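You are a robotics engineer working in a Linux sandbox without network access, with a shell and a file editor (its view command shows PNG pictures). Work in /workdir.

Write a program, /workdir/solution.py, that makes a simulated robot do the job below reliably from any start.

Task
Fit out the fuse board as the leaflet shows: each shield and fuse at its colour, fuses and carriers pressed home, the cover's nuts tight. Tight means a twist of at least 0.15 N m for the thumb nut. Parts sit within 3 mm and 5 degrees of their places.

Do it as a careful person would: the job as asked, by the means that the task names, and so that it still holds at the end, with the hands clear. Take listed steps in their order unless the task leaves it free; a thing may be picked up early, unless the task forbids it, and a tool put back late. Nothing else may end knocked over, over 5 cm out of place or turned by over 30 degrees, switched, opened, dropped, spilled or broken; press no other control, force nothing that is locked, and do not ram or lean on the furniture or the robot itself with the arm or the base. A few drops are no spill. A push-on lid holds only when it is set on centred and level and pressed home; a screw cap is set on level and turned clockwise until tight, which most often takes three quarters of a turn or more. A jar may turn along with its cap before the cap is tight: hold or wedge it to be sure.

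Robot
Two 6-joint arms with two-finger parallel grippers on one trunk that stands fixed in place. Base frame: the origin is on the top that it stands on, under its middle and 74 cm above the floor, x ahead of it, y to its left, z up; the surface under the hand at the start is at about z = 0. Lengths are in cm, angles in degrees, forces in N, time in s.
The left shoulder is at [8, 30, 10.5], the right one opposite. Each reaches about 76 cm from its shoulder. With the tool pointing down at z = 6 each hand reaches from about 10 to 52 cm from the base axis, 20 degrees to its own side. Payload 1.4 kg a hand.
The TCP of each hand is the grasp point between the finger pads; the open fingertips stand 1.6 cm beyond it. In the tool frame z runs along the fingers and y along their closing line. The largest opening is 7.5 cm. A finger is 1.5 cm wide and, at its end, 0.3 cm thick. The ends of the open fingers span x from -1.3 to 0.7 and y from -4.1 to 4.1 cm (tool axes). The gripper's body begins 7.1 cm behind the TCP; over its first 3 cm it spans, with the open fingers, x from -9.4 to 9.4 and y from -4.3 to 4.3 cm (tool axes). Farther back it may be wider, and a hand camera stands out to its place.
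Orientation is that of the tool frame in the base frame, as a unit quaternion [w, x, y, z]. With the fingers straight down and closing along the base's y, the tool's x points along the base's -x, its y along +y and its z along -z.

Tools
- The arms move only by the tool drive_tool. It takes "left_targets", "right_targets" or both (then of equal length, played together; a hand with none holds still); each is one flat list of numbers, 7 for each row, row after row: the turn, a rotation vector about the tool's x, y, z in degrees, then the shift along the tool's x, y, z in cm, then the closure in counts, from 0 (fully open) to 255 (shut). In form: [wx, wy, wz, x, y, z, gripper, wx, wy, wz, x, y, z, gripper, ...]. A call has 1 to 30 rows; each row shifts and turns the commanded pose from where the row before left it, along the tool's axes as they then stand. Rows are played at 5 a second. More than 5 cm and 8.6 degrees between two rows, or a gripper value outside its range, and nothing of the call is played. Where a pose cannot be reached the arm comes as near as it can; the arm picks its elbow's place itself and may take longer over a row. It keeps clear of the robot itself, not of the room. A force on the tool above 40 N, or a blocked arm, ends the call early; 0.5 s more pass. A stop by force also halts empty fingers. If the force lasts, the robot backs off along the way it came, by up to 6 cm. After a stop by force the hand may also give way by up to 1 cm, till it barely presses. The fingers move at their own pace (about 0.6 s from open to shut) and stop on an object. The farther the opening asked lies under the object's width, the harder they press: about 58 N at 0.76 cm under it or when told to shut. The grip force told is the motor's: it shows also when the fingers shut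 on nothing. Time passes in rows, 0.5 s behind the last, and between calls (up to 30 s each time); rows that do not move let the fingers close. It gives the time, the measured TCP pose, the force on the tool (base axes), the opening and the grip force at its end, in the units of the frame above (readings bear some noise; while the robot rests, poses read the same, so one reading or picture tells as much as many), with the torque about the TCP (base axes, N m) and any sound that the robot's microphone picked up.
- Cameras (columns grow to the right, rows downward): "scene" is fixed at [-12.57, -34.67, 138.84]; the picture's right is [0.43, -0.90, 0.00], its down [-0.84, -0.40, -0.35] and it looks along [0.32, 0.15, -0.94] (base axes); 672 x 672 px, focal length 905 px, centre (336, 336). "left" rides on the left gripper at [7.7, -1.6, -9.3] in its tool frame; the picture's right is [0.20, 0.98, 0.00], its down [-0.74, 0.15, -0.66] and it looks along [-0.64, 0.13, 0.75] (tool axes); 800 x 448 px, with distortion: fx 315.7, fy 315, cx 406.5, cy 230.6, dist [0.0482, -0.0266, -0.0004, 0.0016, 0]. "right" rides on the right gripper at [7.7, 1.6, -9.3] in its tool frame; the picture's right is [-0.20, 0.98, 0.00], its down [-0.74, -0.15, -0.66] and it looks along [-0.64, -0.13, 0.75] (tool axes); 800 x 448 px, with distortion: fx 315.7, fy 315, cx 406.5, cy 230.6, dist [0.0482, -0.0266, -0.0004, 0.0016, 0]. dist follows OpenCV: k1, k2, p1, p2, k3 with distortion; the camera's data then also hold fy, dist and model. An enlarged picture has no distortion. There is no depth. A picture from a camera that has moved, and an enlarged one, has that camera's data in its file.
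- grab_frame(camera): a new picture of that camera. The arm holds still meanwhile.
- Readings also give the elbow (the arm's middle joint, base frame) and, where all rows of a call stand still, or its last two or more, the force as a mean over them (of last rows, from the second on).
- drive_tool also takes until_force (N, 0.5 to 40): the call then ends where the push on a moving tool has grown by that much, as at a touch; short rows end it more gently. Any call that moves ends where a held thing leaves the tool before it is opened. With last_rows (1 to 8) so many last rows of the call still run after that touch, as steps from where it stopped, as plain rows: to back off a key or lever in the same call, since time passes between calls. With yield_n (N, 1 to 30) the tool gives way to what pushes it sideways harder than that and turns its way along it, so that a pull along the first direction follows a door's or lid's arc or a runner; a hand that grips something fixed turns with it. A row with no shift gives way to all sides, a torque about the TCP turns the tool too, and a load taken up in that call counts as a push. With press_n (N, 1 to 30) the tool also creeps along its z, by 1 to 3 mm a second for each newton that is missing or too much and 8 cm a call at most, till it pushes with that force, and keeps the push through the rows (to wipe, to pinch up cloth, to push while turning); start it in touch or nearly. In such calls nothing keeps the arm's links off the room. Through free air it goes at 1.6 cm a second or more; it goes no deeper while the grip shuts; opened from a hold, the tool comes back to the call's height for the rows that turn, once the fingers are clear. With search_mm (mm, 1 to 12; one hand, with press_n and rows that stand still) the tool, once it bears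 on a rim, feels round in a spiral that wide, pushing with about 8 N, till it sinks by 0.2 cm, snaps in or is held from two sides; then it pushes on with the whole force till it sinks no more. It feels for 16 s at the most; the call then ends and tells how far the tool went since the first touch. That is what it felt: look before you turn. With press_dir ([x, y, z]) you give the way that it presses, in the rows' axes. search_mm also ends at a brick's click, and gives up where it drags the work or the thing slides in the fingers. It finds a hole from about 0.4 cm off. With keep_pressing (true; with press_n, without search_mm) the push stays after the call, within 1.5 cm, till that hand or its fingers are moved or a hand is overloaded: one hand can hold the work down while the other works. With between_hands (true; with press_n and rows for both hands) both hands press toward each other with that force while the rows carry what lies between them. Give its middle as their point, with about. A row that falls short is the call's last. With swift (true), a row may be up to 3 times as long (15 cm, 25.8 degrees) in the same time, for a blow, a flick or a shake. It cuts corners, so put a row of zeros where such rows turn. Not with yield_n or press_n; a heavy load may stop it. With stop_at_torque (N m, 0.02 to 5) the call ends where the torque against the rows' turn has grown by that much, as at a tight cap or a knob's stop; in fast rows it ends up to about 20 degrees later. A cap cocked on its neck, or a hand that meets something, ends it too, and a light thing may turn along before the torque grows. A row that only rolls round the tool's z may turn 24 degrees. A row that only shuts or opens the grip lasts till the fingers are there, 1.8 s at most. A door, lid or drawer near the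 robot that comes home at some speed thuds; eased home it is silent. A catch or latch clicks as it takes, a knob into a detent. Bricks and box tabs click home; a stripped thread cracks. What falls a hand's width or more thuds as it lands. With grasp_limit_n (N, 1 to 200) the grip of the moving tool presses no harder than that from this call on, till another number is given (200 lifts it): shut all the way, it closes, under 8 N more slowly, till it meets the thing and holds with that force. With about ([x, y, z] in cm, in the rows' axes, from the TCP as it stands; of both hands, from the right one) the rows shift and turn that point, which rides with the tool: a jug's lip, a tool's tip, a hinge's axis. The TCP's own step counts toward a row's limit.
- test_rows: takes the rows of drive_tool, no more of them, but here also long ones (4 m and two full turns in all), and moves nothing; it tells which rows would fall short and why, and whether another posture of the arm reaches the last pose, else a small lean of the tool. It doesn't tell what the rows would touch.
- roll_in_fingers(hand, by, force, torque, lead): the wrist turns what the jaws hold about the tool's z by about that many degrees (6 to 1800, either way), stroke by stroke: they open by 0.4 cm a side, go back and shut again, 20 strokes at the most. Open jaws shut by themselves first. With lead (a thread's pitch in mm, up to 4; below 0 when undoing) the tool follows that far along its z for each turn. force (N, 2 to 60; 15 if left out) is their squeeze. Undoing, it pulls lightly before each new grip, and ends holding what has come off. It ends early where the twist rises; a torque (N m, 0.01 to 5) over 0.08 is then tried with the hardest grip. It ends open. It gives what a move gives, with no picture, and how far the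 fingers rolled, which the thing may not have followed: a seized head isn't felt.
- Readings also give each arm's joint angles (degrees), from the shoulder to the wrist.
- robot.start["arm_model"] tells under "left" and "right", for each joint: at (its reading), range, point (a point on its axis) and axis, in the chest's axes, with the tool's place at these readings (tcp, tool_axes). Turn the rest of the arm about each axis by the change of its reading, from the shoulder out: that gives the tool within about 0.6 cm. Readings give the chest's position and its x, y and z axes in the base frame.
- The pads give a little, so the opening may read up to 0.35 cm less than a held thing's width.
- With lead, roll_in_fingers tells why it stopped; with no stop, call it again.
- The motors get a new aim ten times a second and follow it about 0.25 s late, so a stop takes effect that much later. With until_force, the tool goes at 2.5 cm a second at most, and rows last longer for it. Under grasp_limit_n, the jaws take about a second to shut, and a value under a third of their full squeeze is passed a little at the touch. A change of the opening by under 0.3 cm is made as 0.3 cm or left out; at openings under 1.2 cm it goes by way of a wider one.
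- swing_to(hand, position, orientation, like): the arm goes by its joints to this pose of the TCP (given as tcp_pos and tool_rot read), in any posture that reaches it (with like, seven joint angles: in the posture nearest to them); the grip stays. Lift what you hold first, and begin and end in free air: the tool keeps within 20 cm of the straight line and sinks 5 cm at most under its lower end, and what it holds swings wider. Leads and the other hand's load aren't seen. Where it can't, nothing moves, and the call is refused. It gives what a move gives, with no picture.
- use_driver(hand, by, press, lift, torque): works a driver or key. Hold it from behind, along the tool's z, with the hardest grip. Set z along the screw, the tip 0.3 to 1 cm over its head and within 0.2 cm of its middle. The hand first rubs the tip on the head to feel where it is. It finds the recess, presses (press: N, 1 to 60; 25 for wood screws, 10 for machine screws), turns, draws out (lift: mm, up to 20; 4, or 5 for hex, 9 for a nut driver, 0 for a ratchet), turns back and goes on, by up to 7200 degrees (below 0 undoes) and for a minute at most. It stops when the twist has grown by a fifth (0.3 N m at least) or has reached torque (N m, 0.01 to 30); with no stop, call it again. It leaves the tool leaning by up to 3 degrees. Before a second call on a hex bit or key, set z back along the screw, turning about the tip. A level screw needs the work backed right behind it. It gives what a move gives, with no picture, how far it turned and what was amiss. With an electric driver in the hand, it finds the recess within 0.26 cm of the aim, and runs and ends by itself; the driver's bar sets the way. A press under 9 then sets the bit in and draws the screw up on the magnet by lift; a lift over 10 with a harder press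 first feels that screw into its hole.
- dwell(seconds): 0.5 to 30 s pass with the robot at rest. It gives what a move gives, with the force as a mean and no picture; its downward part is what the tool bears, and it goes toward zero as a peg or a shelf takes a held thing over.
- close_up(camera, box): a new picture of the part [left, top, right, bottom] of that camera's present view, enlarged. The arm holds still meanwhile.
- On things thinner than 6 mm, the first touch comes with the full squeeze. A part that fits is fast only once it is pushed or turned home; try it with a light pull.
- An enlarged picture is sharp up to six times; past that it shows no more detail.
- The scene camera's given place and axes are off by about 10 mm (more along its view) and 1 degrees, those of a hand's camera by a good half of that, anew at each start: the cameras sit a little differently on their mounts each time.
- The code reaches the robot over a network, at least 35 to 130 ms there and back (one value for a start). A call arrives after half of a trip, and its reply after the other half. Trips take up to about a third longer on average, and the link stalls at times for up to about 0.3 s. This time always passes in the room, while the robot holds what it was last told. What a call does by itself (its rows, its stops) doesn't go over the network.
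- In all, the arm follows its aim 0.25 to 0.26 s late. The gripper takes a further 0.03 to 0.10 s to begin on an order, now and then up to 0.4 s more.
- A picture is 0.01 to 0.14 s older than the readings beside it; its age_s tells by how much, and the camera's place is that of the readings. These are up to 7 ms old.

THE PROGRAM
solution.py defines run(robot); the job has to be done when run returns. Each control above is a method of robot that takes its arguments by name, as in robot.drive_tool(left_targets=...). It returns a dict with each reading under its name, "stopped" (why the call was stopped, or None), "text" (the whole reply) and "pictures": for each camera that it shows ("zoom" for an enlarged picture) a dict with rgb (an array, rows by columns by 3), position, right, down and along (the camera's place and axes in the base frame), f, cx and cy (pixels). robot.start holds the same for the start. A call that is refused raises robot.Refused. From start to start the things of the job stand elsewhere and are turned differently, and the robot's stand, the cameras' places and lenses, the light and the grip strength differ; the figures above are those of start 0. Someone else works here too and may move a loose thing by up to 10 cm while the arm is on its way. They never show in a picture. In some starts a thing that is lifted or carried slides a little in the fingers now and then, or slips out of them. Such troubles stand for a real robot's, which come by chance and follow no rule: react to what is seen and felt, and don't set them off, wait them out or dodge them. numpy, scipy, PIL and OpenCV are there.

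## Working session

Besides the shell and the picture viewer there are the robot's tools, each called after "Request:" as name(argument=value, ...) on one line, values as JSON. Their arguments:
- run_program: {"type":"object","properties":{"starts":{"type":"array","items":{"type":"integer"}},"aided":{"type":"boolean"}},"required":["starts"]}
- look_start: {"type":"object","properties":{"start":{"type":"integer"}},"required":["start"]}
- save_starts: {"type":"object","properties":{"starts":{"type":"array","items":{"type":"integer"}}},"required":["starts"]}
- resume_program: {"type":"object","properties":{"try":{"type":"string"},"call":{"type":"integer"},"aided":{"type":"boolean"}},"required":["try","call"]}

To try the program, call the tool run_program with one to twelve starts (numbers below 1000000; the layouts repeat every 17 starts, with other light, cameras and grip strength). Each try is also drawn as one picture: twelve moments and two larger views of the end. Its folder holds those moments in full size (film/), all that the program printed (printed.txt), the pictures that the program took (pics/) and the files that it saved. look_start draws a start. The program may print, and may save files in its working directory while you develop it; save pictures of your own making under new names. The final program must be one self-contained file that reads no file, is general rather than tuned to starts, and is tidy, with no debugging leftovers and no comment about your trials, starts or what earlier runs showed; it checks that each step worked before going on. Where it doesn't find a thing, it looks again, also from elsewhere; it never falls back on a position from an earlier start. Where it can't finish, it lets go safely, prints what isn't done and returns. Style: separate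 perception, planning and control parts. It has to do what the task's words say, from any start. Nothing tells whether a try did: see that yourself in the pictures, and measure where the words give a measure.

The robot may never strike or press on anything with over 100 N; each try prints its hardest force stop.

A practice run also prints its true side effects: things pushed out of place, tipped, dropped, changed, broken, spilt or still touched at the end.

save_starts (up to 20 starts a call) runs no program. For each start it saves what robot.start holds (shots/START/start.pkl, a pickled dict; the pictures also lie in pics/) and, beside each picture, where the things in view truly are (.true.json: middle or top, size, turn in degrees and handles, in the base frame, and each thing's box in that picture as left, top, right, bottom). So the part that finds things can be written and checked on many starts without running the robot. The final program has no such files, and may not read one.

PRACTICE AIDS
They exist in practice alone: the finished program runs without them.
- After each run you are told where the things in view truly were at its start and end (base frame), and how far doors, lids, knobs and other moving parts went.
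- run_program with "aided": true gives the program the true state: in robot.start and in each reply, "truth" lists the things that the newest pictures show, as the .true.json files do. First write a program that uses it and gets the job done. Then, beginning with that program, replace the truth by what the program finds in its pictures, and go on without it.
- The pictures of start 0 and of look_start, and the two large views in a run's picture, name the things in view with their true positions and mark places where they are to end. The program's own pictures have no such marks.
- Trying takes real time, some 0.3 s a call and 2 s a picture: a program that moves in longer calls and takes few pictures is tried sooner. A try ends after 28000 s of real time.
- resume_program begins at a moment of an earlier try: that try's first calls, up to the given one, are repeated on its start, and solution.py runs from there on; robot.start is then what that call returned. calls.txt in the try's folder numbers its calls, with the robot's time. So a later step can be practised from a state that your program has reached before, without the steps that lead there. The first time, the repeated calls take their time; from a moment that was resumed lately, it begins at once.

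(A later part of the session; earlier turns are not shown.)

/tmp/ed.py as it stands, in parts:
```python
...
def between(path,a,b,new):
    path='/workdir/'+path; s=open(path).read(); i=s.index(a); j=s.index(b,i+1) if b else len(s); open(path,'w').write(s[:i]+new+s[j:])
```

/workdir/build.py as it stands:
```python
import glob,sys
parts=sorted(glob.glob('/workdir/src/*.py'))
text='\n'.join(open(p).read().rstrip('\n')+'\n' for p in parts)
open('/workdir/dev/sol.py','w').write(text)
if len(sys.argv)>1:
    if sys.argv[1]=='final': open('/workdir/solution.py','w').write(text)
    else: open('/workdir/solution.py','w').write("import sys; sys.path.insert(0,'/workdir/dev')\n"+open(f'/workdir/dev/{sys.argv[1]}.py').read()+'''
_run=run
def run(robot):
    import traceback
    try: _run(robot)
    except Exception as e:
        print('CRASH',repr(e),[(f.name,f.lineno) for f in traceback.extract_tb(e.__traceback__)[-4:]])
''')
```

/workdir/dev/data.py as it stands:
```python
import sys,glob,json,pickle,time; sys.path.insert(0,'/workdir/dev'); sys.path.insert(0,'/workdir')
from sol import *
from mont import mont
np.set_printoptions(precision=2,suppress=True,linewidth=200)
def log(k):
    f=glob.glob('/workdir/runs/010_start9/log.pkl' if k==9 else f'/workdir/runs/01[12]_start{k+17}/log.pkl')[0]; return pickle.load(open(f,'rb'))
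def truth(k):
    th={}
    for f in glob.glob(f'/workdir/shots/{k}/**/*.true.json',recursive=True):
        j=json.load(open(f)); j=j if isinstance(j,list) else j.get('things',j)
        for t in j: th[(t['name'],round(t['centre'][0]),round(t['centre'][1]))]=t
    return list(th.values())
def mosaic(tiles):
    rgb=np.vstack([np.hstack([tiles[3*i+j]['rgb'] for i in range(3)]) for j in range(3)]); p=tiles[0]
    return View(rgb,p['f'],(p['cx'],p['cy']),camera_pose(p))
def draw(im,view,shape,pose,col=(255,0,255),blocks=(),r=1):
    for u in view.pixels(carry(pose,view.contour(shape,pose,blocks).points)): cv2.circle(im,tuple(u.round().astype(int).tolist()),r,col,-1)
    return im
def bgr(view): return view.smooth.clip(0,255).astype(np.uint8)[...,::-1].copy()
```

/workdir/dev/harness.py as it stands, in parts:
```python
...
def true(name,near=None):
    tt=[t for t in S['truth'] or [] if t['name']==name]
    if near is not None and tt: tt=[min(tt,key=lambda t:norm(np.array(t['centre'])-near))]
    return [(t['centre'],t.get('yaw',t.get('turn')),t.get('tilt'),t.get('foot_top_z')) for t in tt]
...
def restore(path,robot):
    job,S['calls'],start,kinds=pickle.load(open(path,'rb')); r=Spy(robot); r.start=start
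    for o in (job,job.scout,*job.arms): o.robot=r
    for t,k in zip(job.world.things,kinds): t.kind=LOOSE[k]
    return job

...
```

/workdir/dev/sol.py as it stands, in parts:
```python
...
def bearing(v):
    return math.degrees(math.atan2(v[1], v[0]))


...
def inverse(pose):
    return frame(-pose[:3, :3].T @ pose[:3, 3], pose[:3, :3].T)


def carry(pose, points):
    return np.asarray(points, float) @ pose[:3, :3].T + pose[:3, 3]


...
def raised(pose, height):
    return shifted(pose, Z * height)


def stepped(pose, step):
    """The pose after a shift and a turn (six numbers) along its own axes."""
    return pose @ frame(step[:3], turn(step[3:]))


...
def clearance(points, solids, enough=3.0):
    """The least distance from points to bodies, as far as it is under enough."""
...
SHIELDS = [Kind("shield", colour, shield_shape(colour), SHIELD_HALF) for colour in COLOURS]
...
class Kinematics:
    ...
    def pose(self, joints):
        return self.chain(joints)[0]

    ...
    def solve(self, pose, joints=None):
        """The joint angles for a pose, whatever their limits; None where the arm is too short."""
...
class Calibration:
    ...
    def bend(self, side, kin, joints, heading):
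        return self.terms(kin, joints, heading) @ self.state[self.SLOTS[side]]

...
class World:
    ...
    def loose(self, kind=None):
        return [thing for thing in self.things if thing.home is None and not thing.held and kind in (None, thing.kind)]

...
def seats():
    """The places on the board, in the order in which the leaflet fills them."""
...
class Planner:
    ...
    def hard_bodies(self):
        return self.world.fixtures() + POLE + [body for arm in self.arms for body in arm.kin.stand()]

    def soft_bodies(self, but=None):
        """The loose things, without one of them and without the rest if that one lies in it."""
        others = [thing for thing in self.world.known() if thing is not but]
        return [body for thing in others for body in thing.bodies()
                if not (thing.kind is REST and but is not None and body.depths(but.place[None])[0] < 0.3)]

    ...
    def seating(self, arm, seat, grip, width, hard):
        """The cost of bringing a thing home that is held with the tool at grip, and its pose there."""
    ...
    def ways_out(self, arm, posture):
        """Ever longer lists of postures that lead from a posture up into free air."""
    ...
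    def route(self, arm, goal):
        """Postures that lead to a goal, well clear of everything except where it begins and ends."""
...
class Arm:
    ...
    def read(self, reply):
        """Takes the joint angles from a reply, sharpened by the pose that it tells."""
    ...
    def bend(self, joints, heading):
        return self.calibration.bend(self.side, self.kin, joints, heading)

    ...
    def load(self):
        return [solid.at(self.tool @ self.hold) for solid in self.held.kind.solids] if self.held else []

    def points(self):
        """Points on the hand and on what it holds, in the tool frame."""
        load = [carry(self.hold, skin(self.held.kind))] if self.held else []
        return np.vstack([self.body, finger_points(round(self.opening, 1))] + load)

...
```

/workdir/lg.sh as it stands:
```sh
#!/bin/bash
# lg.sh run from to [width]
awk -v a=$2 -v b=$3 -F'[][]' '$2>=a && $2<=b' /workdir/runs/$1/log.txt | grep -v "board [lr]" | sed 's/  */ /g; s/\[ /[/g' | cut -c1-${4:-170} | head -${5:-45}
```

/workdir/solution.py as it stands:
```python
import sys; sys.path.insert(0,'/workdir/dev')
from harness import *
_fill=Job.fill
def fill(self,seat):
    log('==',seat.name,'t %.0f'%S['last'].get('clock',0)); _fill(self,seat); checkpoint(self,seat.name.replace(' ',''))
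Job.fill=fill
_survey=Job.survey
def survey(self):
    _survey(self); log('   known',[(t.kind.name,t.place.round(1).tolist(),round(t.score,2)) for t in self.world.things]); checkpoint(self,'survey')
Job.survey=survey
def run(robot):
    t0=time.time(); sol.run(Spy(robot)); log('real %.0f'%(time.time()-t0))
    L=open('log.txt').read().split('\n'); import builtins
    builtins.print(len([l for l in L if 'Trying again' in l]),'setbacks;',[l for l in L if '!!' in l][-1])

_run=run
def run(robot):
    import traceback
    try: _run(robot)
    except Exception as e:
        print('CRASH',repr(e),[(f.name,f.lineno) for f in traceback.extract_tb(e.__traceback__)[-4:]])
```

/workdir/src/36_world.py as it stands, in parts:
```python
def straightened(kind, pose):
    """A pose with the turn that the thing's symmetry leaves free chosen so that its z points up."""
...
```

View /workdir/v/a.png

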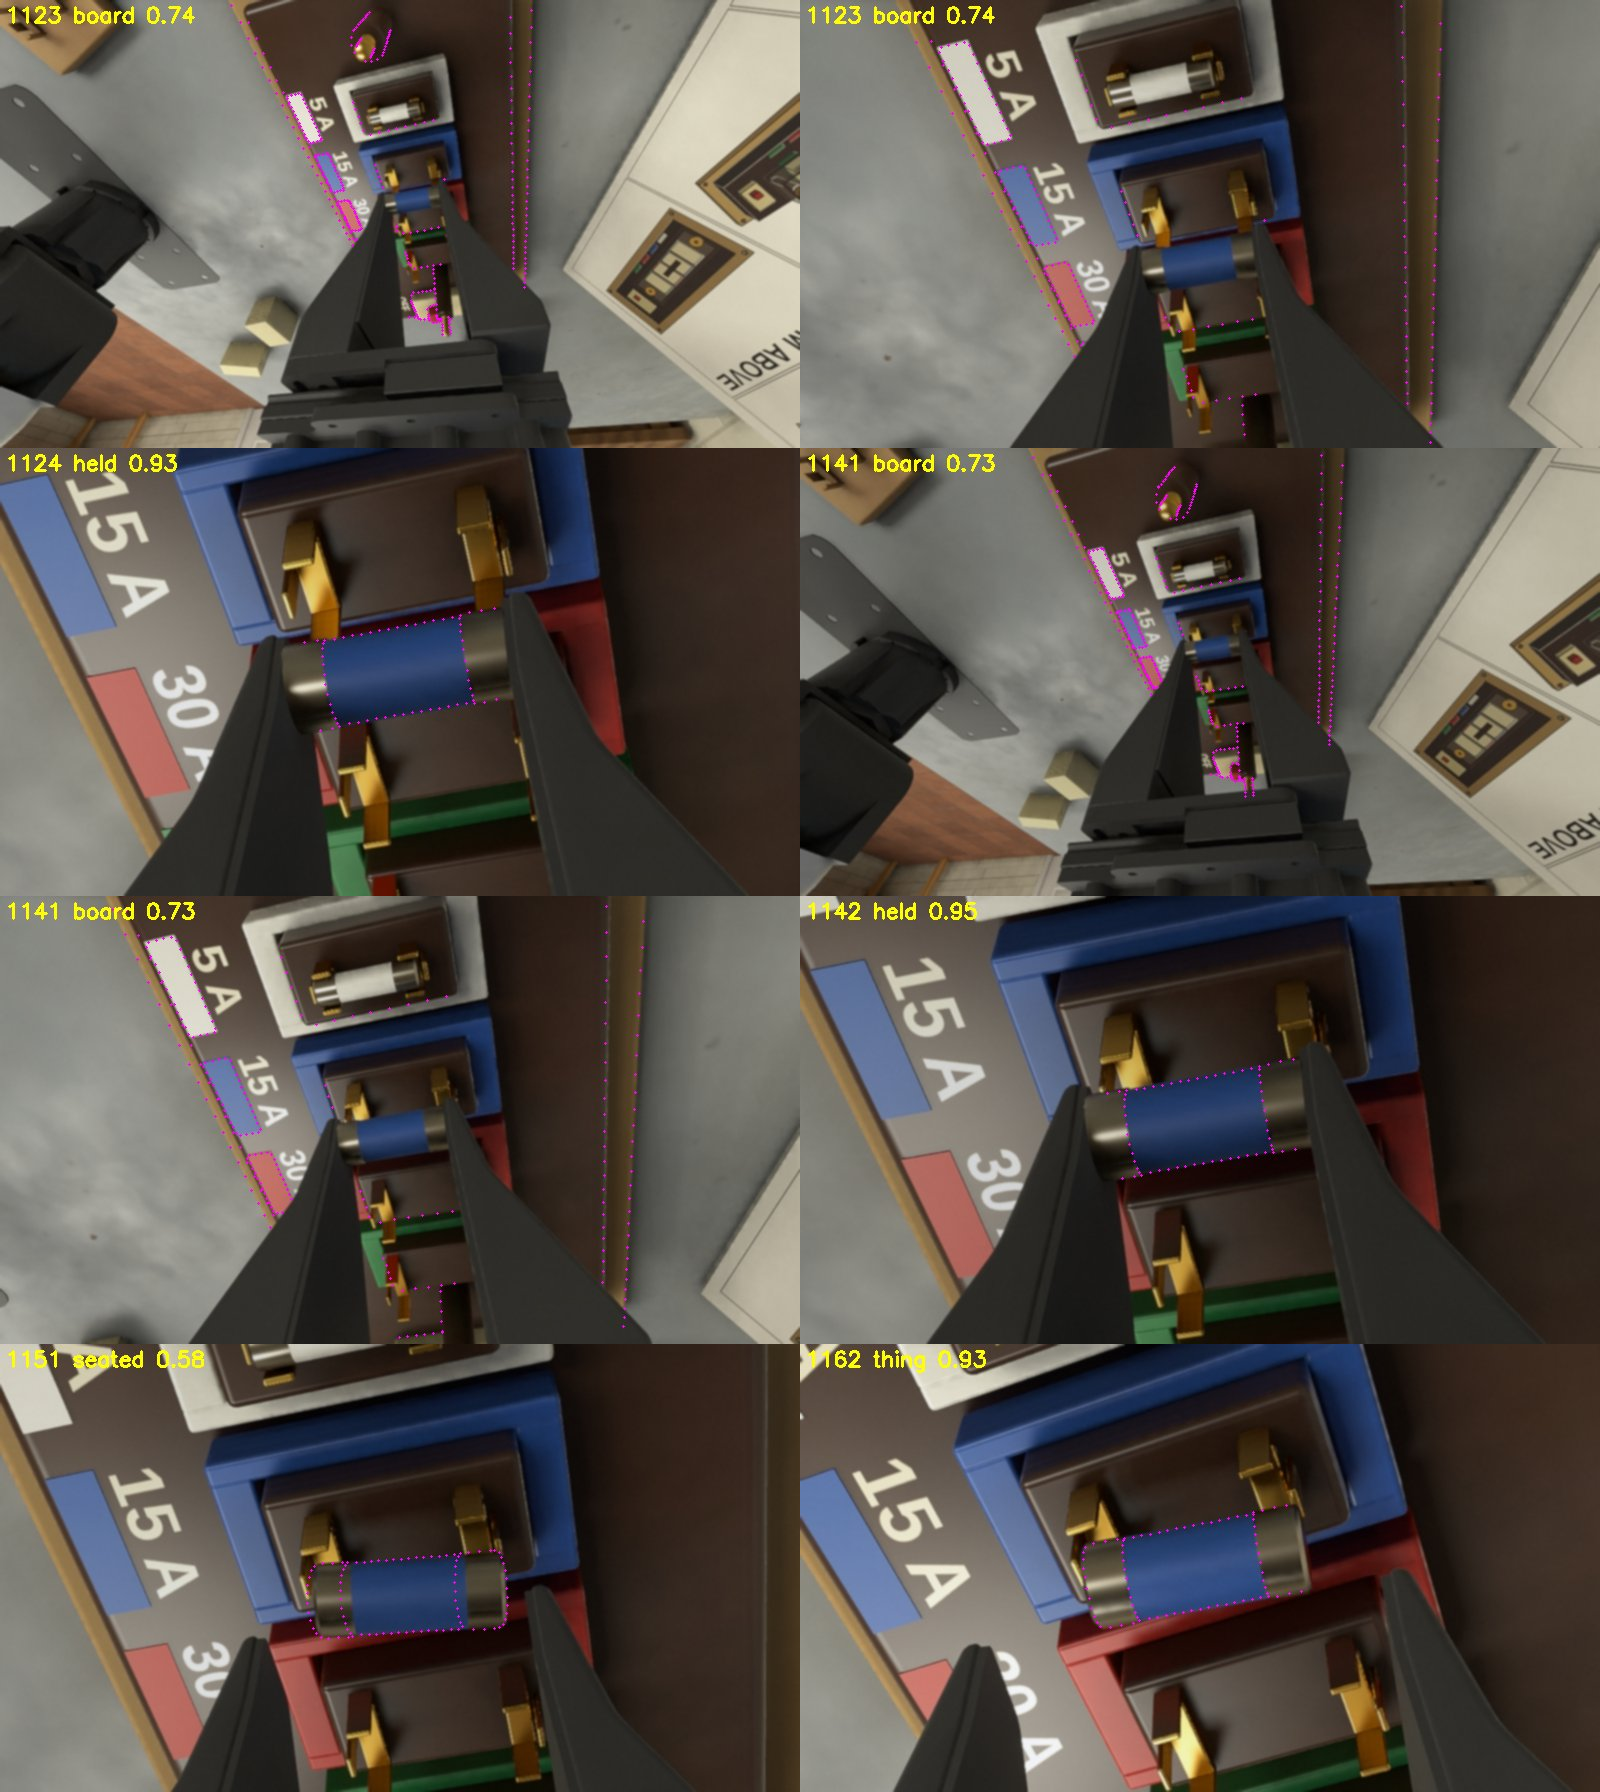

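```bash
cd /workdir; cat dev/clipfit.py | head -50; ls v | head -60; grep -h -i "clip" runs/036_start41/printed.txt | head; python3 - <<'E'
import json,glob
f=sorted(glob.glob('/workdir/shots/0/pics/*scene*.true.json'))[0]
d=json.load(open(f))
print(json.dumps(d)[:2500])
E
```

```text
import sys,pickle; sys.path.insert(0,'/workdir/dev')
from sol import *
from scipy.optimize import minimize
np.set_printoptions(precision=3,suppress=True,linewidth=200)
D=pickle.load(open('/workdir/runs/022_start30/clips.pkl','rb'))
def solids(k,p):
    xi,th,top,y0,y1,floor,ty,tlean,ttop,tw,tth=p; x=slot_x(k); out=[]
    for s in(-1,1):
        for e in(-1,1):
            out.append(np.array([(x+e*a,s*b,c) for a in(xi,xi+th) for b in(y0,y1) for c in(5.9,top)]))
        out.append(np.array([(x+a,s*b,c) for a in(-xi,xi) for b in(y0,y1) for c in(5.9,floor)]))
        out.append(np.array([(x+a,s*(ty+b+tlean*(c-5.9)),c) for a in(-tw,tw) for b in(0,tth) for c in(5.9,ttop)]))
    return out
def mask(v,k,p,d):
    m=np.zeros((448*2,800*2),np.uint8)
    for c in solids(k,p):
        u=(v.pixels(c)+d+.25)*2; cv2.fillConvexPoly(m,cv2.convexHull((u*16).round().astype(np.int32)),255,cv2.LINE_AA,4)
    return cv2.resize(m,(800,448),interpolation=cv2.INTER_AREA)/255.
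ims=[]
for k in range(4):
    r,l=FUSE_SIZES[COLOURS[k]]; V=[]
    for tag,kk,raw,f,c,pose in D:
        if kk==k:
            v=View(raw,f,c+.5,pose); s=v.smooth; b=ramp((s[...,1]+4)/(s[...,2]+4),1.35,1.7); V.append((v,b,raw))
    p=np.array([r,.06,6.15+1.6*r,l-.42,l-.06,6.1,l+.02,.1,6.15+1.6*r,.16,.05]); ds=np.zeros((len(V),2))
    def cost1(i,p,d,sg): 
        m=mask(V[i][0],k,p,d); return (cv2.GaussianBlur((m-V[i][1]).astype(np.float32),(0,0),sg)**2).sum()
    for sg in(6,3,1.5,1.5):
        for i in range(len(V)): ds[i]=minimize(lambda d:cost1(i,p,d,sg),ds[i],method='Nelder-Mead',options=dict(initial_simplex=ds[i]+np.array([[0,0],[5,0],[0,5]]),maxfev=40)).x
        for lap in range(2):
            for j in range(len(p)):
                h=.012*sg; e=np.eye(len(p))[j]*h; c=[sum(cost1(i,p+e*t,ds[i],sg) for i in range(len(V))) for t in(-1,0,1)]
                cur=c[0]+c[2]-2*c[1]; p=p+e*(np.clip((c[0]-c[2])/2/cur,-1.5,1.5) if cur>0 else np.sign(c[0]-c[2]))
    print(COLOURS[k],r,l,'xi,th,top,y0,y1,floor,ty,tlean,ttop,tw,tth',p,'shift px',ds.round(0).tolist())
    for i in (0,-1):
        im=V[i][2][...,::-1].copy(); cs,_=cv2.findContours((mask(V[i][0],k,p,ds[i])>.5).astype(np.uint8),cv2.RETR_LIST,cv2.CHAIN_APPROX_NONE); cv2.drawContours(im,cs,-1,(255,0,255),1); ims.append(im[::-1,::-1][:,100:700])
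cv2.imwrite('/workdir/v/a.png',np.vstack([np.hstack(ims[0::2]),np.hstack(ims[1::2])])[:,:])
a.jpg
a.png
b.png
grid0.png
grid1.png
grid2.png
{"time_s": 0.0, "things": [{"name": "white fuse shield", "centre": [58.0, 8.9, 0.5], "size": [2.9, 5.3, 1.0], "yaw": -147.0, "tilt": 0, "foot_top_z": [0.0, 1.0], "box": [260, 166, 292, 187]}, {"name": "blue fuse shield", "centre": [41.4, 16.0, 0.5], "size": [2.9, 5.3, 1.0], "yaw": 178.0, "tilt": 0, "foot_top_z": [0.0, 1.0], "box": [179, 225, 214, 253]}, {"name": "red fuse shield", "centre": [39.6, 28.8, 0.5], "size": [2.9, 5.3, 1.0], "yaw": -10.0, "tilt": 0, "foot_top_z": [0.0, 1.0], "box": [108, 204, 143, 234]}, {"name": "green fuse shield", "centre": [46.2, 7.9, 0.5], "size": [2.9, 5.3, 1.0], "yaw": -134.0, "tilt": 0, "foot_top_z": [0.0, 1.0], "box": [234, 220, 269, 246]}, {"name": "fuse cover", "centre": [37.6, -43.1, 2.6], "size": [19.2, 6.8, 5.2], "yaw": -67.0, "tilt": 0, "foot_top_z": [0.0, 5.2], "box": [453, 369, 580, 420]}, {"name": "white cartridge fuse", "centre": [36.3, 10.3, 0.3], "size": [0.6, 2.3, 0.6], "yaw": -61.0, "tilt": 0, "foot_top_z": [0.0, 0.6], "box": [211, 269, 215, 283]}, {"name": "blue cartridge fuse", "centre": [23.4, 13.6, 0.5], "size": [1.0, 2.6, 1.0], "yaw": 46.0, "tilt": 0, "foot_top_z": [0.0, 1.0], "box": [150, 328, 167, 339]}, {"name": "red cartridge fuse", "centre": [13.7, 6.6, 1.9], "size": [1.3, 2.9, 1.2], "yaw": -72.0, "tilt": 0, "foot_top_z": [1.3, 2.5], "box": [161, 390, 172, 410]}, {"name": "green cartridge fuse", "centre": [15.9, -0.3, 2.1], "size": [1.7, 3.5, 1.6], "yaw": -72.0, "tilt": 0, "foot_top_z": [1.3, 2.9], "box": [204, 393, 218, 417]}, {"name": "fuse carrier", "centre": [16.3, -21.5, 1.6], "size": [2.7, 4.6, 3.2], "yaw": -162.0, "tilt": 0, "foot_top_z": [0.0, 3.3], "box": [319, 446,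 351, 471]}, {"name": "fuse carrier", "centre": [22.5, -35.8, 1.6], "size": [2.7, 4.6, 3.2], "yaw": -54.0, "tilt": 0, "foot_top_z": [0.0, 3.3], "box": [423, 442, 449, 479]}, {"name": "fuse carrier", "centre": [21.8, -42.5, 1.6], "size": [2.7, 4.6, 3.2], "yaw": 97.0, "tilt": 0, "foot_top_z": [0.0, 3.3], "box": [461, 464, 488, 501]}, {"name": "fuse carrier", "centre": [20.1, -49.6, 1.6], "size": [2.7, 4.6, 3.2], "yaw": -111.0, "tilt": 0, "foot_top_z": [0.0, 3.3], "box": [496, 493, 533, 531]}, {"name": "thumb nut", "centre": [18.5, 25.1, 0.7], "size": [2.1, 2.1, 1.4], "yaw": 136.0, "tilt": 0, "foot_top_z": [0.0, 1.4], "box": [74, 323, 89, 338]}, {"name": "thumb nut", "centre": [11.6, 23.8, 0.7], "size": [2.1, 2.1, 1.4], "yaw": -113.0, "tilt": 0, "foot_top_z": [0.0, 1.4], "box": [59, 362, 74, 378]}, {"name": "fuse board leaflet", "c
```

```bash
cd /workdir; python3 build.py; time python3 dev/clipfit.py; python3 - <<'E'
import sys,pickle; sys.path.insert(0,'/workdir/dev')
import cv2,numpy as np
D=pickle.load(open('/workdir/runs/022_start30/clips.pkl','rb'))
print([(d[0],d[1]) for d in D])
ims=[d[2][::-1,::-1,::-1] for d in D if d[1] in(1,3)]
print(len(ims))
ims=[cv2.convertScaleAbs(i,alpha=1.3) for i in ims][:8]
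cv2.imwrite('/workdir/v/b.png',np.vstack([np.hstack(ims[i:i+2]) for i in range(0,len(ims)-1,2)]))
E
```

```text
white 0.3175 1.15 xi,th,top,y0,y1,floor,ty,tlean,ttop,tw,tth [0.389 0.074 6.736 0.745 1.153 6.252 1.185 0.033 6.639 0.193 0.094] shift px [[-1.0, -16.0], [1.0, -9.0], [-1.0, -7.0]]
blue 0.52 1.3 xi,th,top,y0,y1,floor,ty,tlean,ttop,tw,tth [ 0.637 -0.042  6.985  0.876  1.323  6.248  1.341  0.043  6.848  0.189  0.078] shift px [[-2.0, -18.0], [-5.0, -17.0], [3.0, -10.0], [1.0, -6.0], [6.0, -11.0]]
red 0.635 1.45 xi,th,top,y0,y1,floor,ty,tlean,ttop,tw,tth [ 0.769 -0.059  7.064  1.027  1.474  6.229  1.49   0.038  6.95   0.192  0.087] shift px [[-1.0, -15.0], [-4.0, -15.0], [2.0, -8.0], [4.0, -10.0]]
green 0.835 1.75 xi,th,top,y0,y1,floor,ty,tlean,ttop,tw,tth [0.907 0.035 7.334 1.333 1.748 6.212 1.762 0.045 7.108 0.182 0.092] shift px [[-3.0, -13.0], [-1.0, -10.0], [-1.0, -19.0]]
[('a', 0), ('a', 1), ('a', 2), ('b', 1), ('b', 2), ('b', 3), ('c', 0), ('c', 1), ('d', 0), ('d', 1), ('d', 2), ('d', 3), ('e', 1), ('e', 2), ('e', 3)]
8
real	0m13.492s
user	0m14.039s
sys	0m0.926s
```

View /workdir/v/b.png

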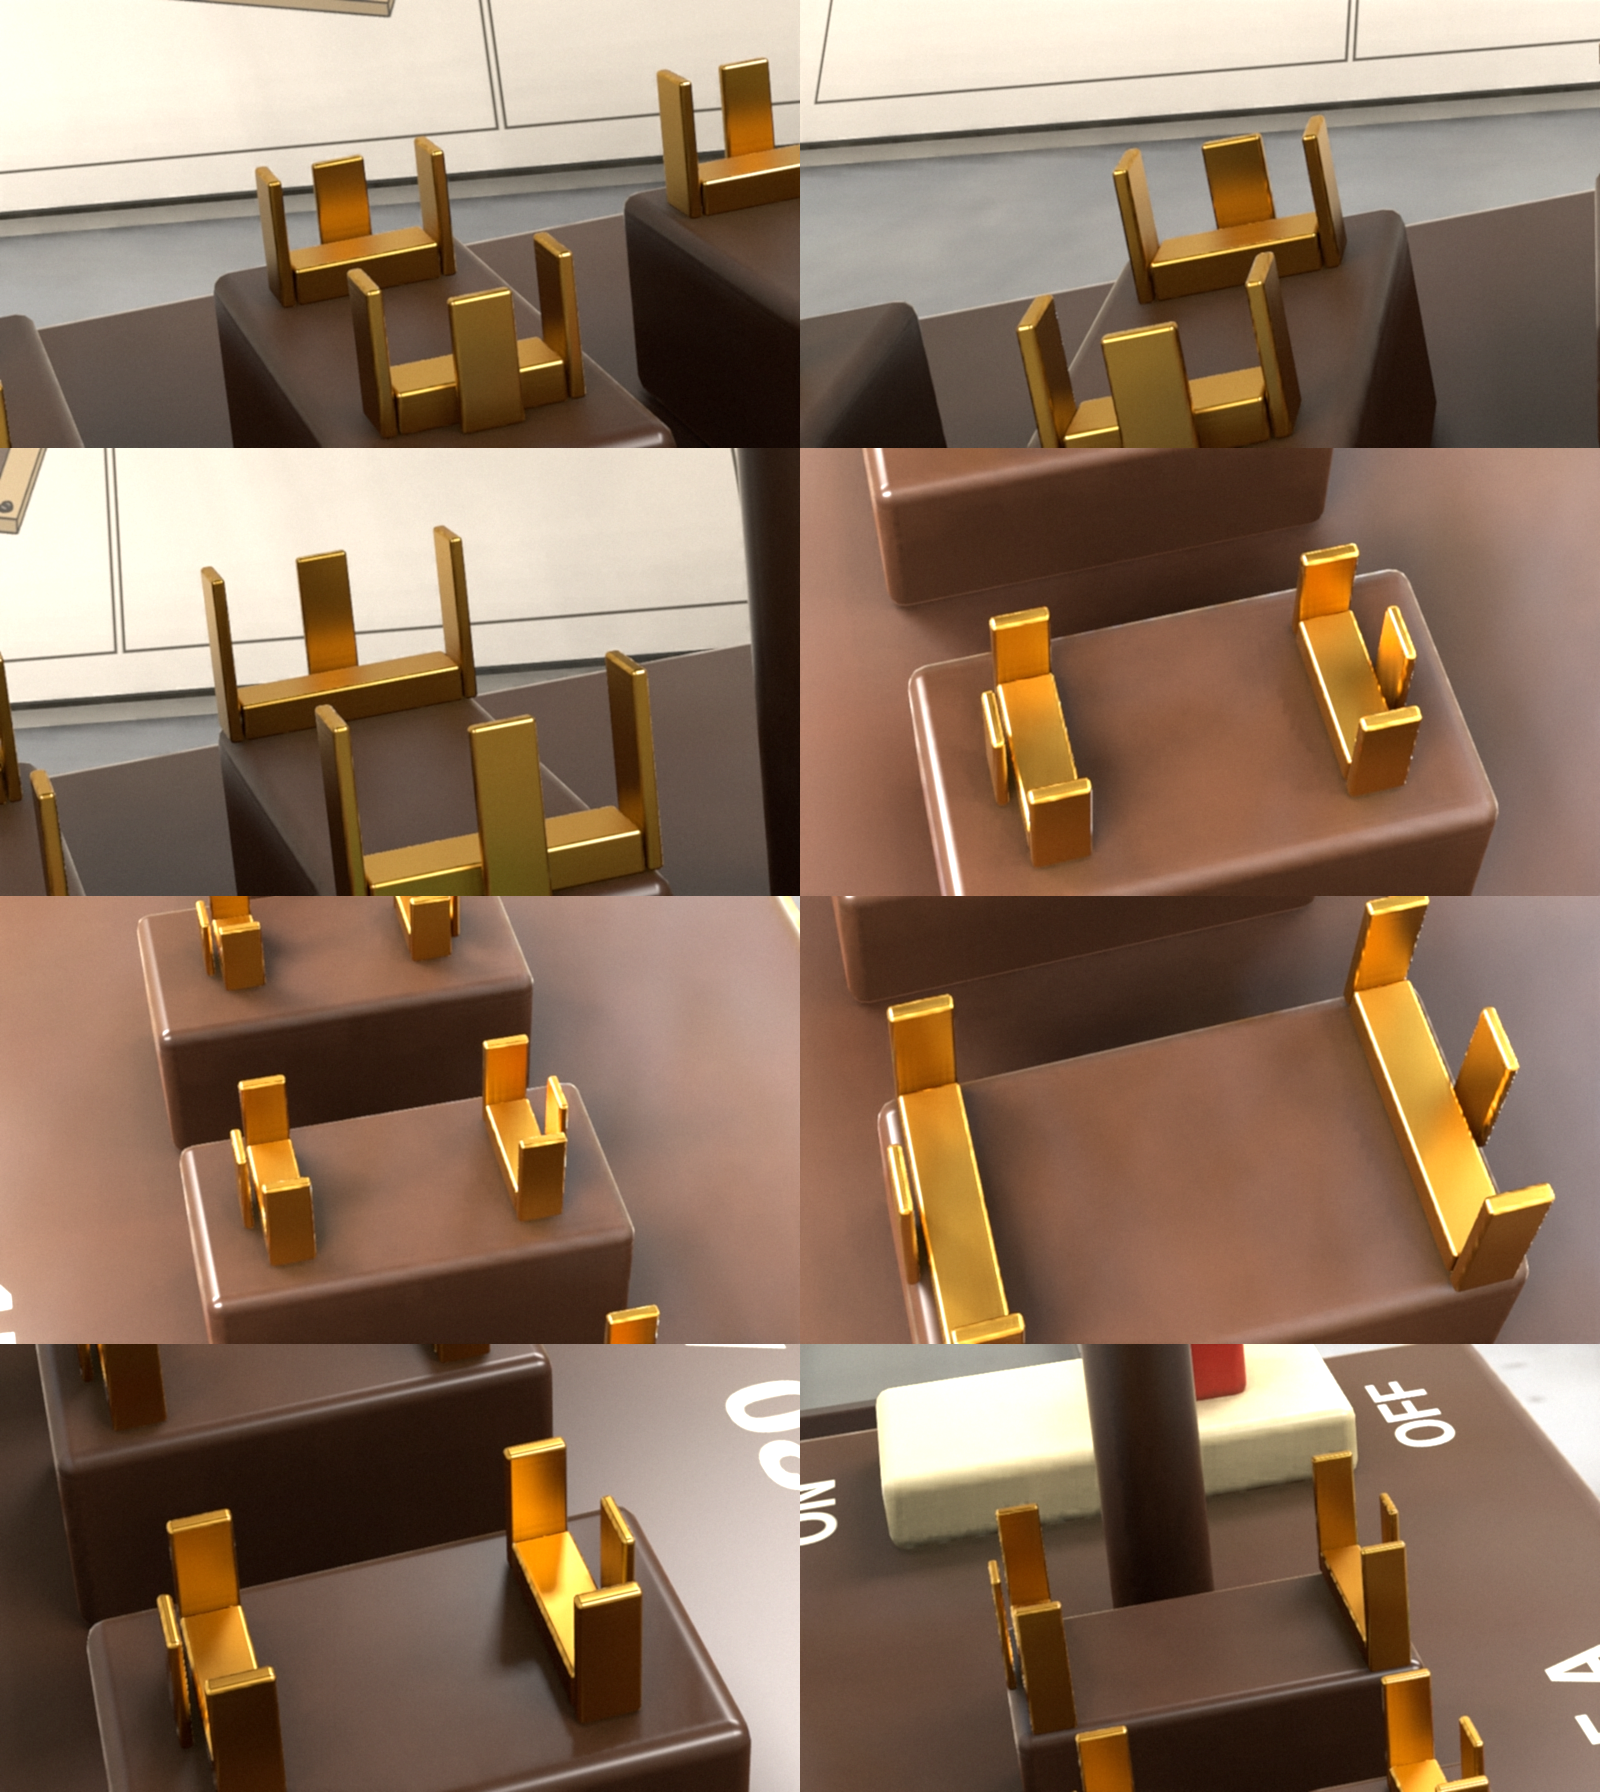

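```bash
cd /workdir; ./lg.sh 036_start35 56 135 190 40; ls runs/*/cp_*.pkl | sed 's/runs\///' | tr '\n' ' '; grep -m3 "test_rows" runs/036_start41/calls.txt | cut -c1-300; cat dev/t_plan.py | head -40
```

```text
[56] observe 8.3s rest [25.6, 4.7, 1.2] 0.97; cover [44.9, -58.9, 2.6] 0.93; carrier [28.3, -49.8, 1.6] 0.97; carrier [18.4, -34.2, 1.6] 0.95; carrier [20.9, -51.2, 1.6] 0.88; carrier [52.4,
[56] observe 8.2s 
[56] known [('rest', [25.6, 4.7, 1.2], np.float64(0.96)), ('cover', [44.9, -58.9, 2.6], np.float64(0.93)), ('carrier', [28.3, -49.8, 1.6], np.float64(0.97)), ('carrier', [18.4, -34.2, 1.6], 
[56] checkpoint survey
[56] == white shield t 69
[56] choose white shield [42.29 9.72 0.5 ] left cost 2.1 open 6.9 skew 0 lean 25 direct
[59] observe 1.8s 
[60] thing l 0.97 [42. 9.39 -0. ] slope 0.7 yaw 93.6 
[62] thing l 0.97 [41.97 9.3 0.47] slope 0.2 yaw 93.4 
[68] held l 0.95 [42.01 9.18 2.48] slope 0.2 yaw 94.1 grip [0.76 -0.02 1.43 -39.09 -0.59 -175.21] w 5.20
[68] !! Trying again: no clear way for the left arm
[69] held l 0.95 [42.01 9.17 2.48] slope 0.3 yaw 94.1 grip [0.77 -0.02 1.43 -39.11 -0.59 -175.21] w 5.20
[70] !! Trying again: no clear way for the left arm
[71] held l 0.97 [42.04 9.21 5.35] slope 0.2 yaw 93.9 grip [0.73 -0.01 1.41 -39.08 -0.36 -175.39] w 5.20
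[72] !! Trying again: no clear way for the left arm
[73] held l 0.95 [42.06 9.27 8.15] slope 0.4 yaw 94.0 grip [0.74 -0.01 1.42 -39.05 -0.35 -175.29] w 5.20
[74] !! Trying again: no clear way for the left arm
[75] held l 0.94 [41.98 9.24 11.24] slope 0.2 yaw 94.1 grip [0.72 -0.01 1.4 -39.12 -0.26 -175.28] w 5.20
[81] held l 0.87 [32.19 -14.83 8.23] slope 1.1 yaw 88.6 grip [0.69 -0. 1.4 -39.07 -0.23 -175.55] w 5.20
[87] held l 0.95 [31.86 -15.34 8.65] slope 0.4 yaw 88.8 grip [0.69 -0.01 1.4 -39.07 -0.31 -175.56] w 5.20
[104] lower 0.02 z 6.17 F [3.1 -2.7 0. ]
[109] seated l 0.76 [31.77 -15.22 4.72] slope 0.7 yaw 88.9 
[109] >> seated white shield [0. 0.04 -0.08 -0.04 0.67 0.15] [([32.5, -14.8, 4.7], -90.0, 0, [4.2, 5.2])]
[109] checkpoint whiteshield
[109] == blue shield t 0
[109] choose blue shield [34.39 -2.34 0.5 ] right cost 0.2 open 6.9 skew 0 lean 0 direct
[116] observe 1.2s 
[117] thing r 0.91 [33.85 -1.97 0.63] slope 0.9 yaw 41.6 
[119] thing r 0.97 [33.77 -1.97 0.53] slope 0.6 yaw 41.5 
[121] thing r 0.97 [33.62 -2.03 0.51] slope 0.3 yaw 41.5 
[123] thing r 0.97 [33.55 -2. 0.49] slope 0.3 yaw 41.4 
[125] thing r 0.97 [33.61 -2.1 0.49] slope 0.2 yaw 41.4 
[131] held r 0.91 [33.31 -2.14 2.38] slope 0.6 yaw 41.2 grip [0.19 -0. 1.37 -0.26 -0.32 -0.4 ] w 5.20
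014_start30/cp_survey.pkl 016_start30/cp_shields.pkl 020_start30/cp_survey.pkl 021_start30/cp_blueshield.pkl 021_start30/cp_fuses.pkl 021_start30/cp_greenshield.pkl 021_start30/cp_redshield.pkl 021_start30/cp_survey.pkl 021_start30/cp_whiteshield.pkl 023_start30/cp_bluefuse.pkl 023_start30/cp_redfuse.pkl 023_start30/cp_whitefuse.pkl 024_start30/cp_carrier.pkl 024_start30/cp_fuses.pkl 024_start30/cp_shields.pkl 025_start30/cp_bluecarrier.pkl 025_start30/cp_bluefuse.pkl 025_start30/cp_greenfuse.pkl 025_start30/cp_greenshield.pkl 025_start30/cp_redcarrier.pkl 025_start30/cp_redfuse.pkl 025_start30/cp_whitecarrier.pkl 025_start30/cp_whitefuse.pkl 027_start30/cp_greencarrier.pkl 028_start30/cp_cover.pkl 029_start30/cp_nut.pkl 029_start30/cp_touch.pkl 030_start30/cp_snug.pkl 031_start30/cp_snug.pkl 036_start35/cp_bluefuse.pkl 036_start35/cp_blueshield.pkl 036_start35/cp_greenshield.pkl 036_start35/cp_redfuse.pkl 036_start35/cp_redshield.pkl 036_start35/cp_survey.pkl 036_start35/cp_whitefuse.pkl 036_start35/cp_whiteshield.pkl 036_start41/cp_blueshield.pkl 036_start41/cp_greenshield.pkl 036_start41/cp_redshield.pkl 036_start41/cp_survey.pkl 036_start41/cp_whitefuse.pkl 036_start41/cp_whiteshield.pkl 248 281.9 s test_rows
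249 282.1 s test_rows
250 285.9 s test_rows
from data import *
from t_parts import NAME
from multiprocessing import Pool
class R: pass
def setup(k):
    L=log(k); r=R(); r.start=L['start']; cal=Calibration(); cal.state[:36]=0; arms=[Arm(r,s,cal) for s in('left','right')]
    B,leaf,things=pickle.load(open('/tmp/worlds.pkl','rb'))[k]; cal.set_board(B); W=World(cal); W.leaflet=leaf
    for a in arms: a.joints=PARKED.copy()
    T=truth(k)
    for kind in LOOSE:
        tt=[t for t in T if t['name']==NAME(kind)]; seen=[(p,s) for i,p,s in things if LOOSE[i] is kind]
        for t in tt:
            yaw=t.get('yaw',t.get('turn')); c=t['centre']
            if kind is REST and t['size'][0]<t['size'][1]: yaw+=90
            p=upright(c,yaw)
            for q,s in seen:
                if kind.family=='fuse' and norm(q[:2,3]-c[:2])<2.5 and slope(straightened(kind,q))>12 and s>.7: p=frame(c,q[:3,:3])
            W.things.append(Thing(kind,Fit(p,None,1)))
        for q,s in seen:
            if len(W.loose(kind))<kind.count and all(norm(q[:2,3]-t.place[:2])>3.5 for t in W.loose(kind)): W.things.append(Thing(kind,Fit(q,None,s)))
    return W,arms,Planner(W,arms)
def job(k):
    W,arms,P=setup(k); out=[]; t0=time.time()
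    for seat in seats():
        c=W.loose(seat.kind)
        if not c: out.append(seat.name[:3]+seat.kind.family[0]+':?'); continue
        ms=[(P.direct(t,seat),t) for t in c]; ms=[m for m in ms if m[0]]
        tag=seat.name[0]+seat.kind.family[:2]+':'
        if ms:
            m,t=min(ms,key=lambda m:m[0].cost); out.append(tag+'%s%.0f'%(m.arm.side[0].upper(),m.cost))
        else:
            fs=sorted([(m,t) for t in c for m in P.fetches(t)],key=lambda m:m[0].cost); t=c[0]
            if not fs: out.append(tag+'NOFETCH(%s)'%t.place.round())
            else:
                m,t=fs[0]; t.held=True; cost,pose=P.setting_down(m.arm,t,m.grip.pose,m.grip.width,seat); t.held=False
                out.append(tag+'%s%.0f>%.0f'%(m.arm.side[0],m.cost,cost))
        t.home=seat.home
    print(k,' '.join(out),'%.0fs'%(time.time()-t0),flush=True)
if __name__=='__main__':
    Pool(2).map(job,[int(a) for a in sys.argv[1:]] or range(17),1)
```

```bash
cd /workdir; cat > dev/t_route.py <<'E'
import sys,pickle,os; sys.path.insert(0,'/workdir/dev'); os.chdir('/tmp')
from harness import *
import refine
class R: 
    start=None; Refused=Exception
job=restore('/workdir/runs/036_start35/cp_survey.pkl',R()); W=job.world; arm=job.arms[0]; P=job.planner
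recs=[]
with open('/workdir/runs/036_start35/fits.pkl','rb') as fh:
    while True:
        r=pickle.load(fh)
        if r[1]==68: break
tool=r[7]; q=arm.kin.solve(tool); arm.joints=q-arm.bend(q,arm.heading); arm.opening=5.2
t=W.loose(SHIELDS[0])[0]; arm.held=t; t.held=True; arm.hold=inverse(tool)@r[5].pose
seat=seats()[0]; grip=inverse(arm.hold); cost,home=P.seating(arm,seat,grip,5.2,P.hard_bodies()); goal=arm.kin.solve(raised(home@grip,4.4))
pts=arm.points(); bodies=P.hard_bodies()+P.soft_bodies()
for nm,p in(('start',arm.posture),('goal',goal)):
    for w in P.ways_out(arm,p)[-1]:
        pl=carry(arm.kin.pose(w),pts); print(nm,w.round(),arm.kin.pose(w)[:3,3].round(1),'low %.1f'%pl[:,2].min(),'room %.2f'%clearance(pl,bodies))
print(P.route(arm,goal))
E
python3 dev/t_route.py 2>&1 | tail -14; python3 - <<'E'
import re
print(open('/workdir/dev/t_guard.py').read()[:1500])
E
```

```text
start [ 25.  26.  67.  75.  68. -59.] [42.   9.9 14.9] low 13.0 room 3.00
start [ 25.  -8.  89.  78.  90. -59.] [32.9 21.4 22.7] low 19.6 room 3.00
goal [ 58.  48.  41.  69.  76. -31.] [ 31.8 -14.5  10.5] low 8.6 room 1.20
goal [ 58.  47.  37.  74.  76. -31.] [ 31.3 -13.6  13. ] low 11.1 room 1.06
goal [ 58.  46.  33.  74.  76. -31.] [ 31.8 -14.5  16.5] low 14.4 room 3.00
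goal [ 58.  27.  53.  67.  76. -31.] [ 29.6 -10.7  21.5] low 19.3 room 3.00
goal [ 58.  -8.  89.  78.  90. -31.] [22.1  8.6 22.2] low 19.6 room 3.00
Traceback (most recent call last):
  File "/workdir/dev/t_route.py", line 19, in <module>
    print(P.route(arm,goal))
          ~~~~~~~^^^^^^^^^^
  File "/workdir/dev/sol.py", line 1572, in route
    raise Setback("no clear way for the %s arm" % arm.side)
sol.Setback: no clear way for the left arm
import sys,pickle,re; sys.path.insert(0,'/workdir/dev')
from sol import *
np.set_printoptions(precision=1,suppress=True,linewidth=200)
job,_,start,_=pickle.load(open('/workdir/runs/025_start30/cp_redcarrier.pkl','rb'))
m,out=pickle.load(open('/workdir/runs/026_start30/guard.pkl','rb'))
A={a.side:a for a in job.arms}; rows=[]
im=np.full((700,1500,3),255,np.uint8)
for side,q,pose,t in out:
    if 'another posture' in t or 'row 2' in t: continue
    a=A[side]; bad='short' in t; P=a.kin.chain(q)[1]
    sh=re.findall(r'short by ([\d.]+) cm',t); sh=float(sh[-1]) if sh else 0
    F=carry(pose,finger_points(7.5)); B=carry(pose,a.body); cam=carry(pose,a.nominal_mount[:3,3])
    plate,col=a.kin.stand(); up=a.kin.links(q)[0]
    f=[clearance(F,[plate],20),clearance(F,[col],20),clearance(B,[col],20),clearance(B,[up],20),clearance(np.vstack([F,B]),POLE,20)]
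    rows.append((bad,sh,q,pose,np.array(f),side))
    s=1 if side=='right' else -1
    cv2.circle(im,(int(350-(pose[1,3]*s+30)*14),int(500-(pose[0,3]-6)*14)),3,(0,0,255) if bad else (0,160,0),-1)
    cv2.circle(im,(int(760+f[1]*30),int(600-f[2]*30)),3,(0,0,255) if bad else (0,160,0),-1)
cv2.line(im,(760,0),(760,700),0); cv2.line(im,(700,600),(1500,600),0); cv2.circle(im,(350,500),64,0)
cv2.imwrite('/workdir/v/a.png',im); pickle.dump(rows,open('/tmp/g.pkl','wb'))
G=np.array([r[4] for r in rows if not r[0]]); print('free min',np.sort(G,0)[:4].T)
rest=[r for r in rows if r[0] and (r[4]>G.min(0)).all()]; print(len(rest),sum(r[0] for r in r
```

```bash
cd /workdir; cat dev/ed.py; python3 - <<'E'
import sys; sys.path.insert(0,'/workdir/dev')
from ed import *
W='/workdir/src/36_world.py'; P='/workdir/src/40_planning.py'; C='/workdir/src/50_control.py'; J='/workdir/src/60_job.py'
between(W,'''        self.kind, self.home, self.held = kind, None, False''','''    @property
    def place(self):''','''        self.kind, self.home, self.held = kind, None, False
        self.pose, self.score = straightened(kind, found.pose), found.score

    def take(self, found):
        """Takes a new pose; of those that look the same, the one that is turned least from the last."""
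        pose = straightened(self.kind, found.pose)
        yaw = bearing(self.pose[:3, 0] @ pose[:3, :3])
        yaw = yaw if self.kind is NUT else 180 * round(yaw / 180)
        self.pose, self.score = stepped(pose, (0, 0, 0, 0, 0, yaw)), found.score

''')
E
sed -n 28,45p src/36_world.py
```

```text
def sub(path,a,b,n=1):
    path='/workdir/'+path; s=open(path).read(); assert a in s,(path,a); open(path,'w').write(s.replace(a,b,n))
def between(path,a,b,new):
    path='/workdir/'+path; s=open(path).read(); i=s.index(a); j=s.index(b,i+1) if b else len(s); open(path,'w').write(s[:i]+new+s[j:])
class Thing:
    """A loose thing. Its score tells how well its place is borne out; at 0 it has to be found again."""

    def __init__(self, kind, found):
        self.kind, self.home, self.held = kind, None, False
        self.take(found)

    def take(self, found):
        self.pose, self.score = straightened(self.kind, found.pose), found.score

    @property
    def place(self):
        return self.pose[:3, 3]

    @property
    def tilt(self):
        return turn(Z * -bearing(self.pose[:3, 0])) @ self.pose[:3, :3]
Traceback (most recent call last):
  File "<stdin>", line 4, in <module>
  File "/workdir/dev/ed.py", line 4, in between
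    path='/workdir/'+path; s=open(path).read(); i=s.index(a); j=s.index(b,i+1) if b else len(s); open(path,'w').write(s[:i]+new+s[j:])
                             ~~~~^^^^^^
FileNotFoundError: [Errno 2] No such file or directory: '/workdir//workdir/src/36_world.py'
```

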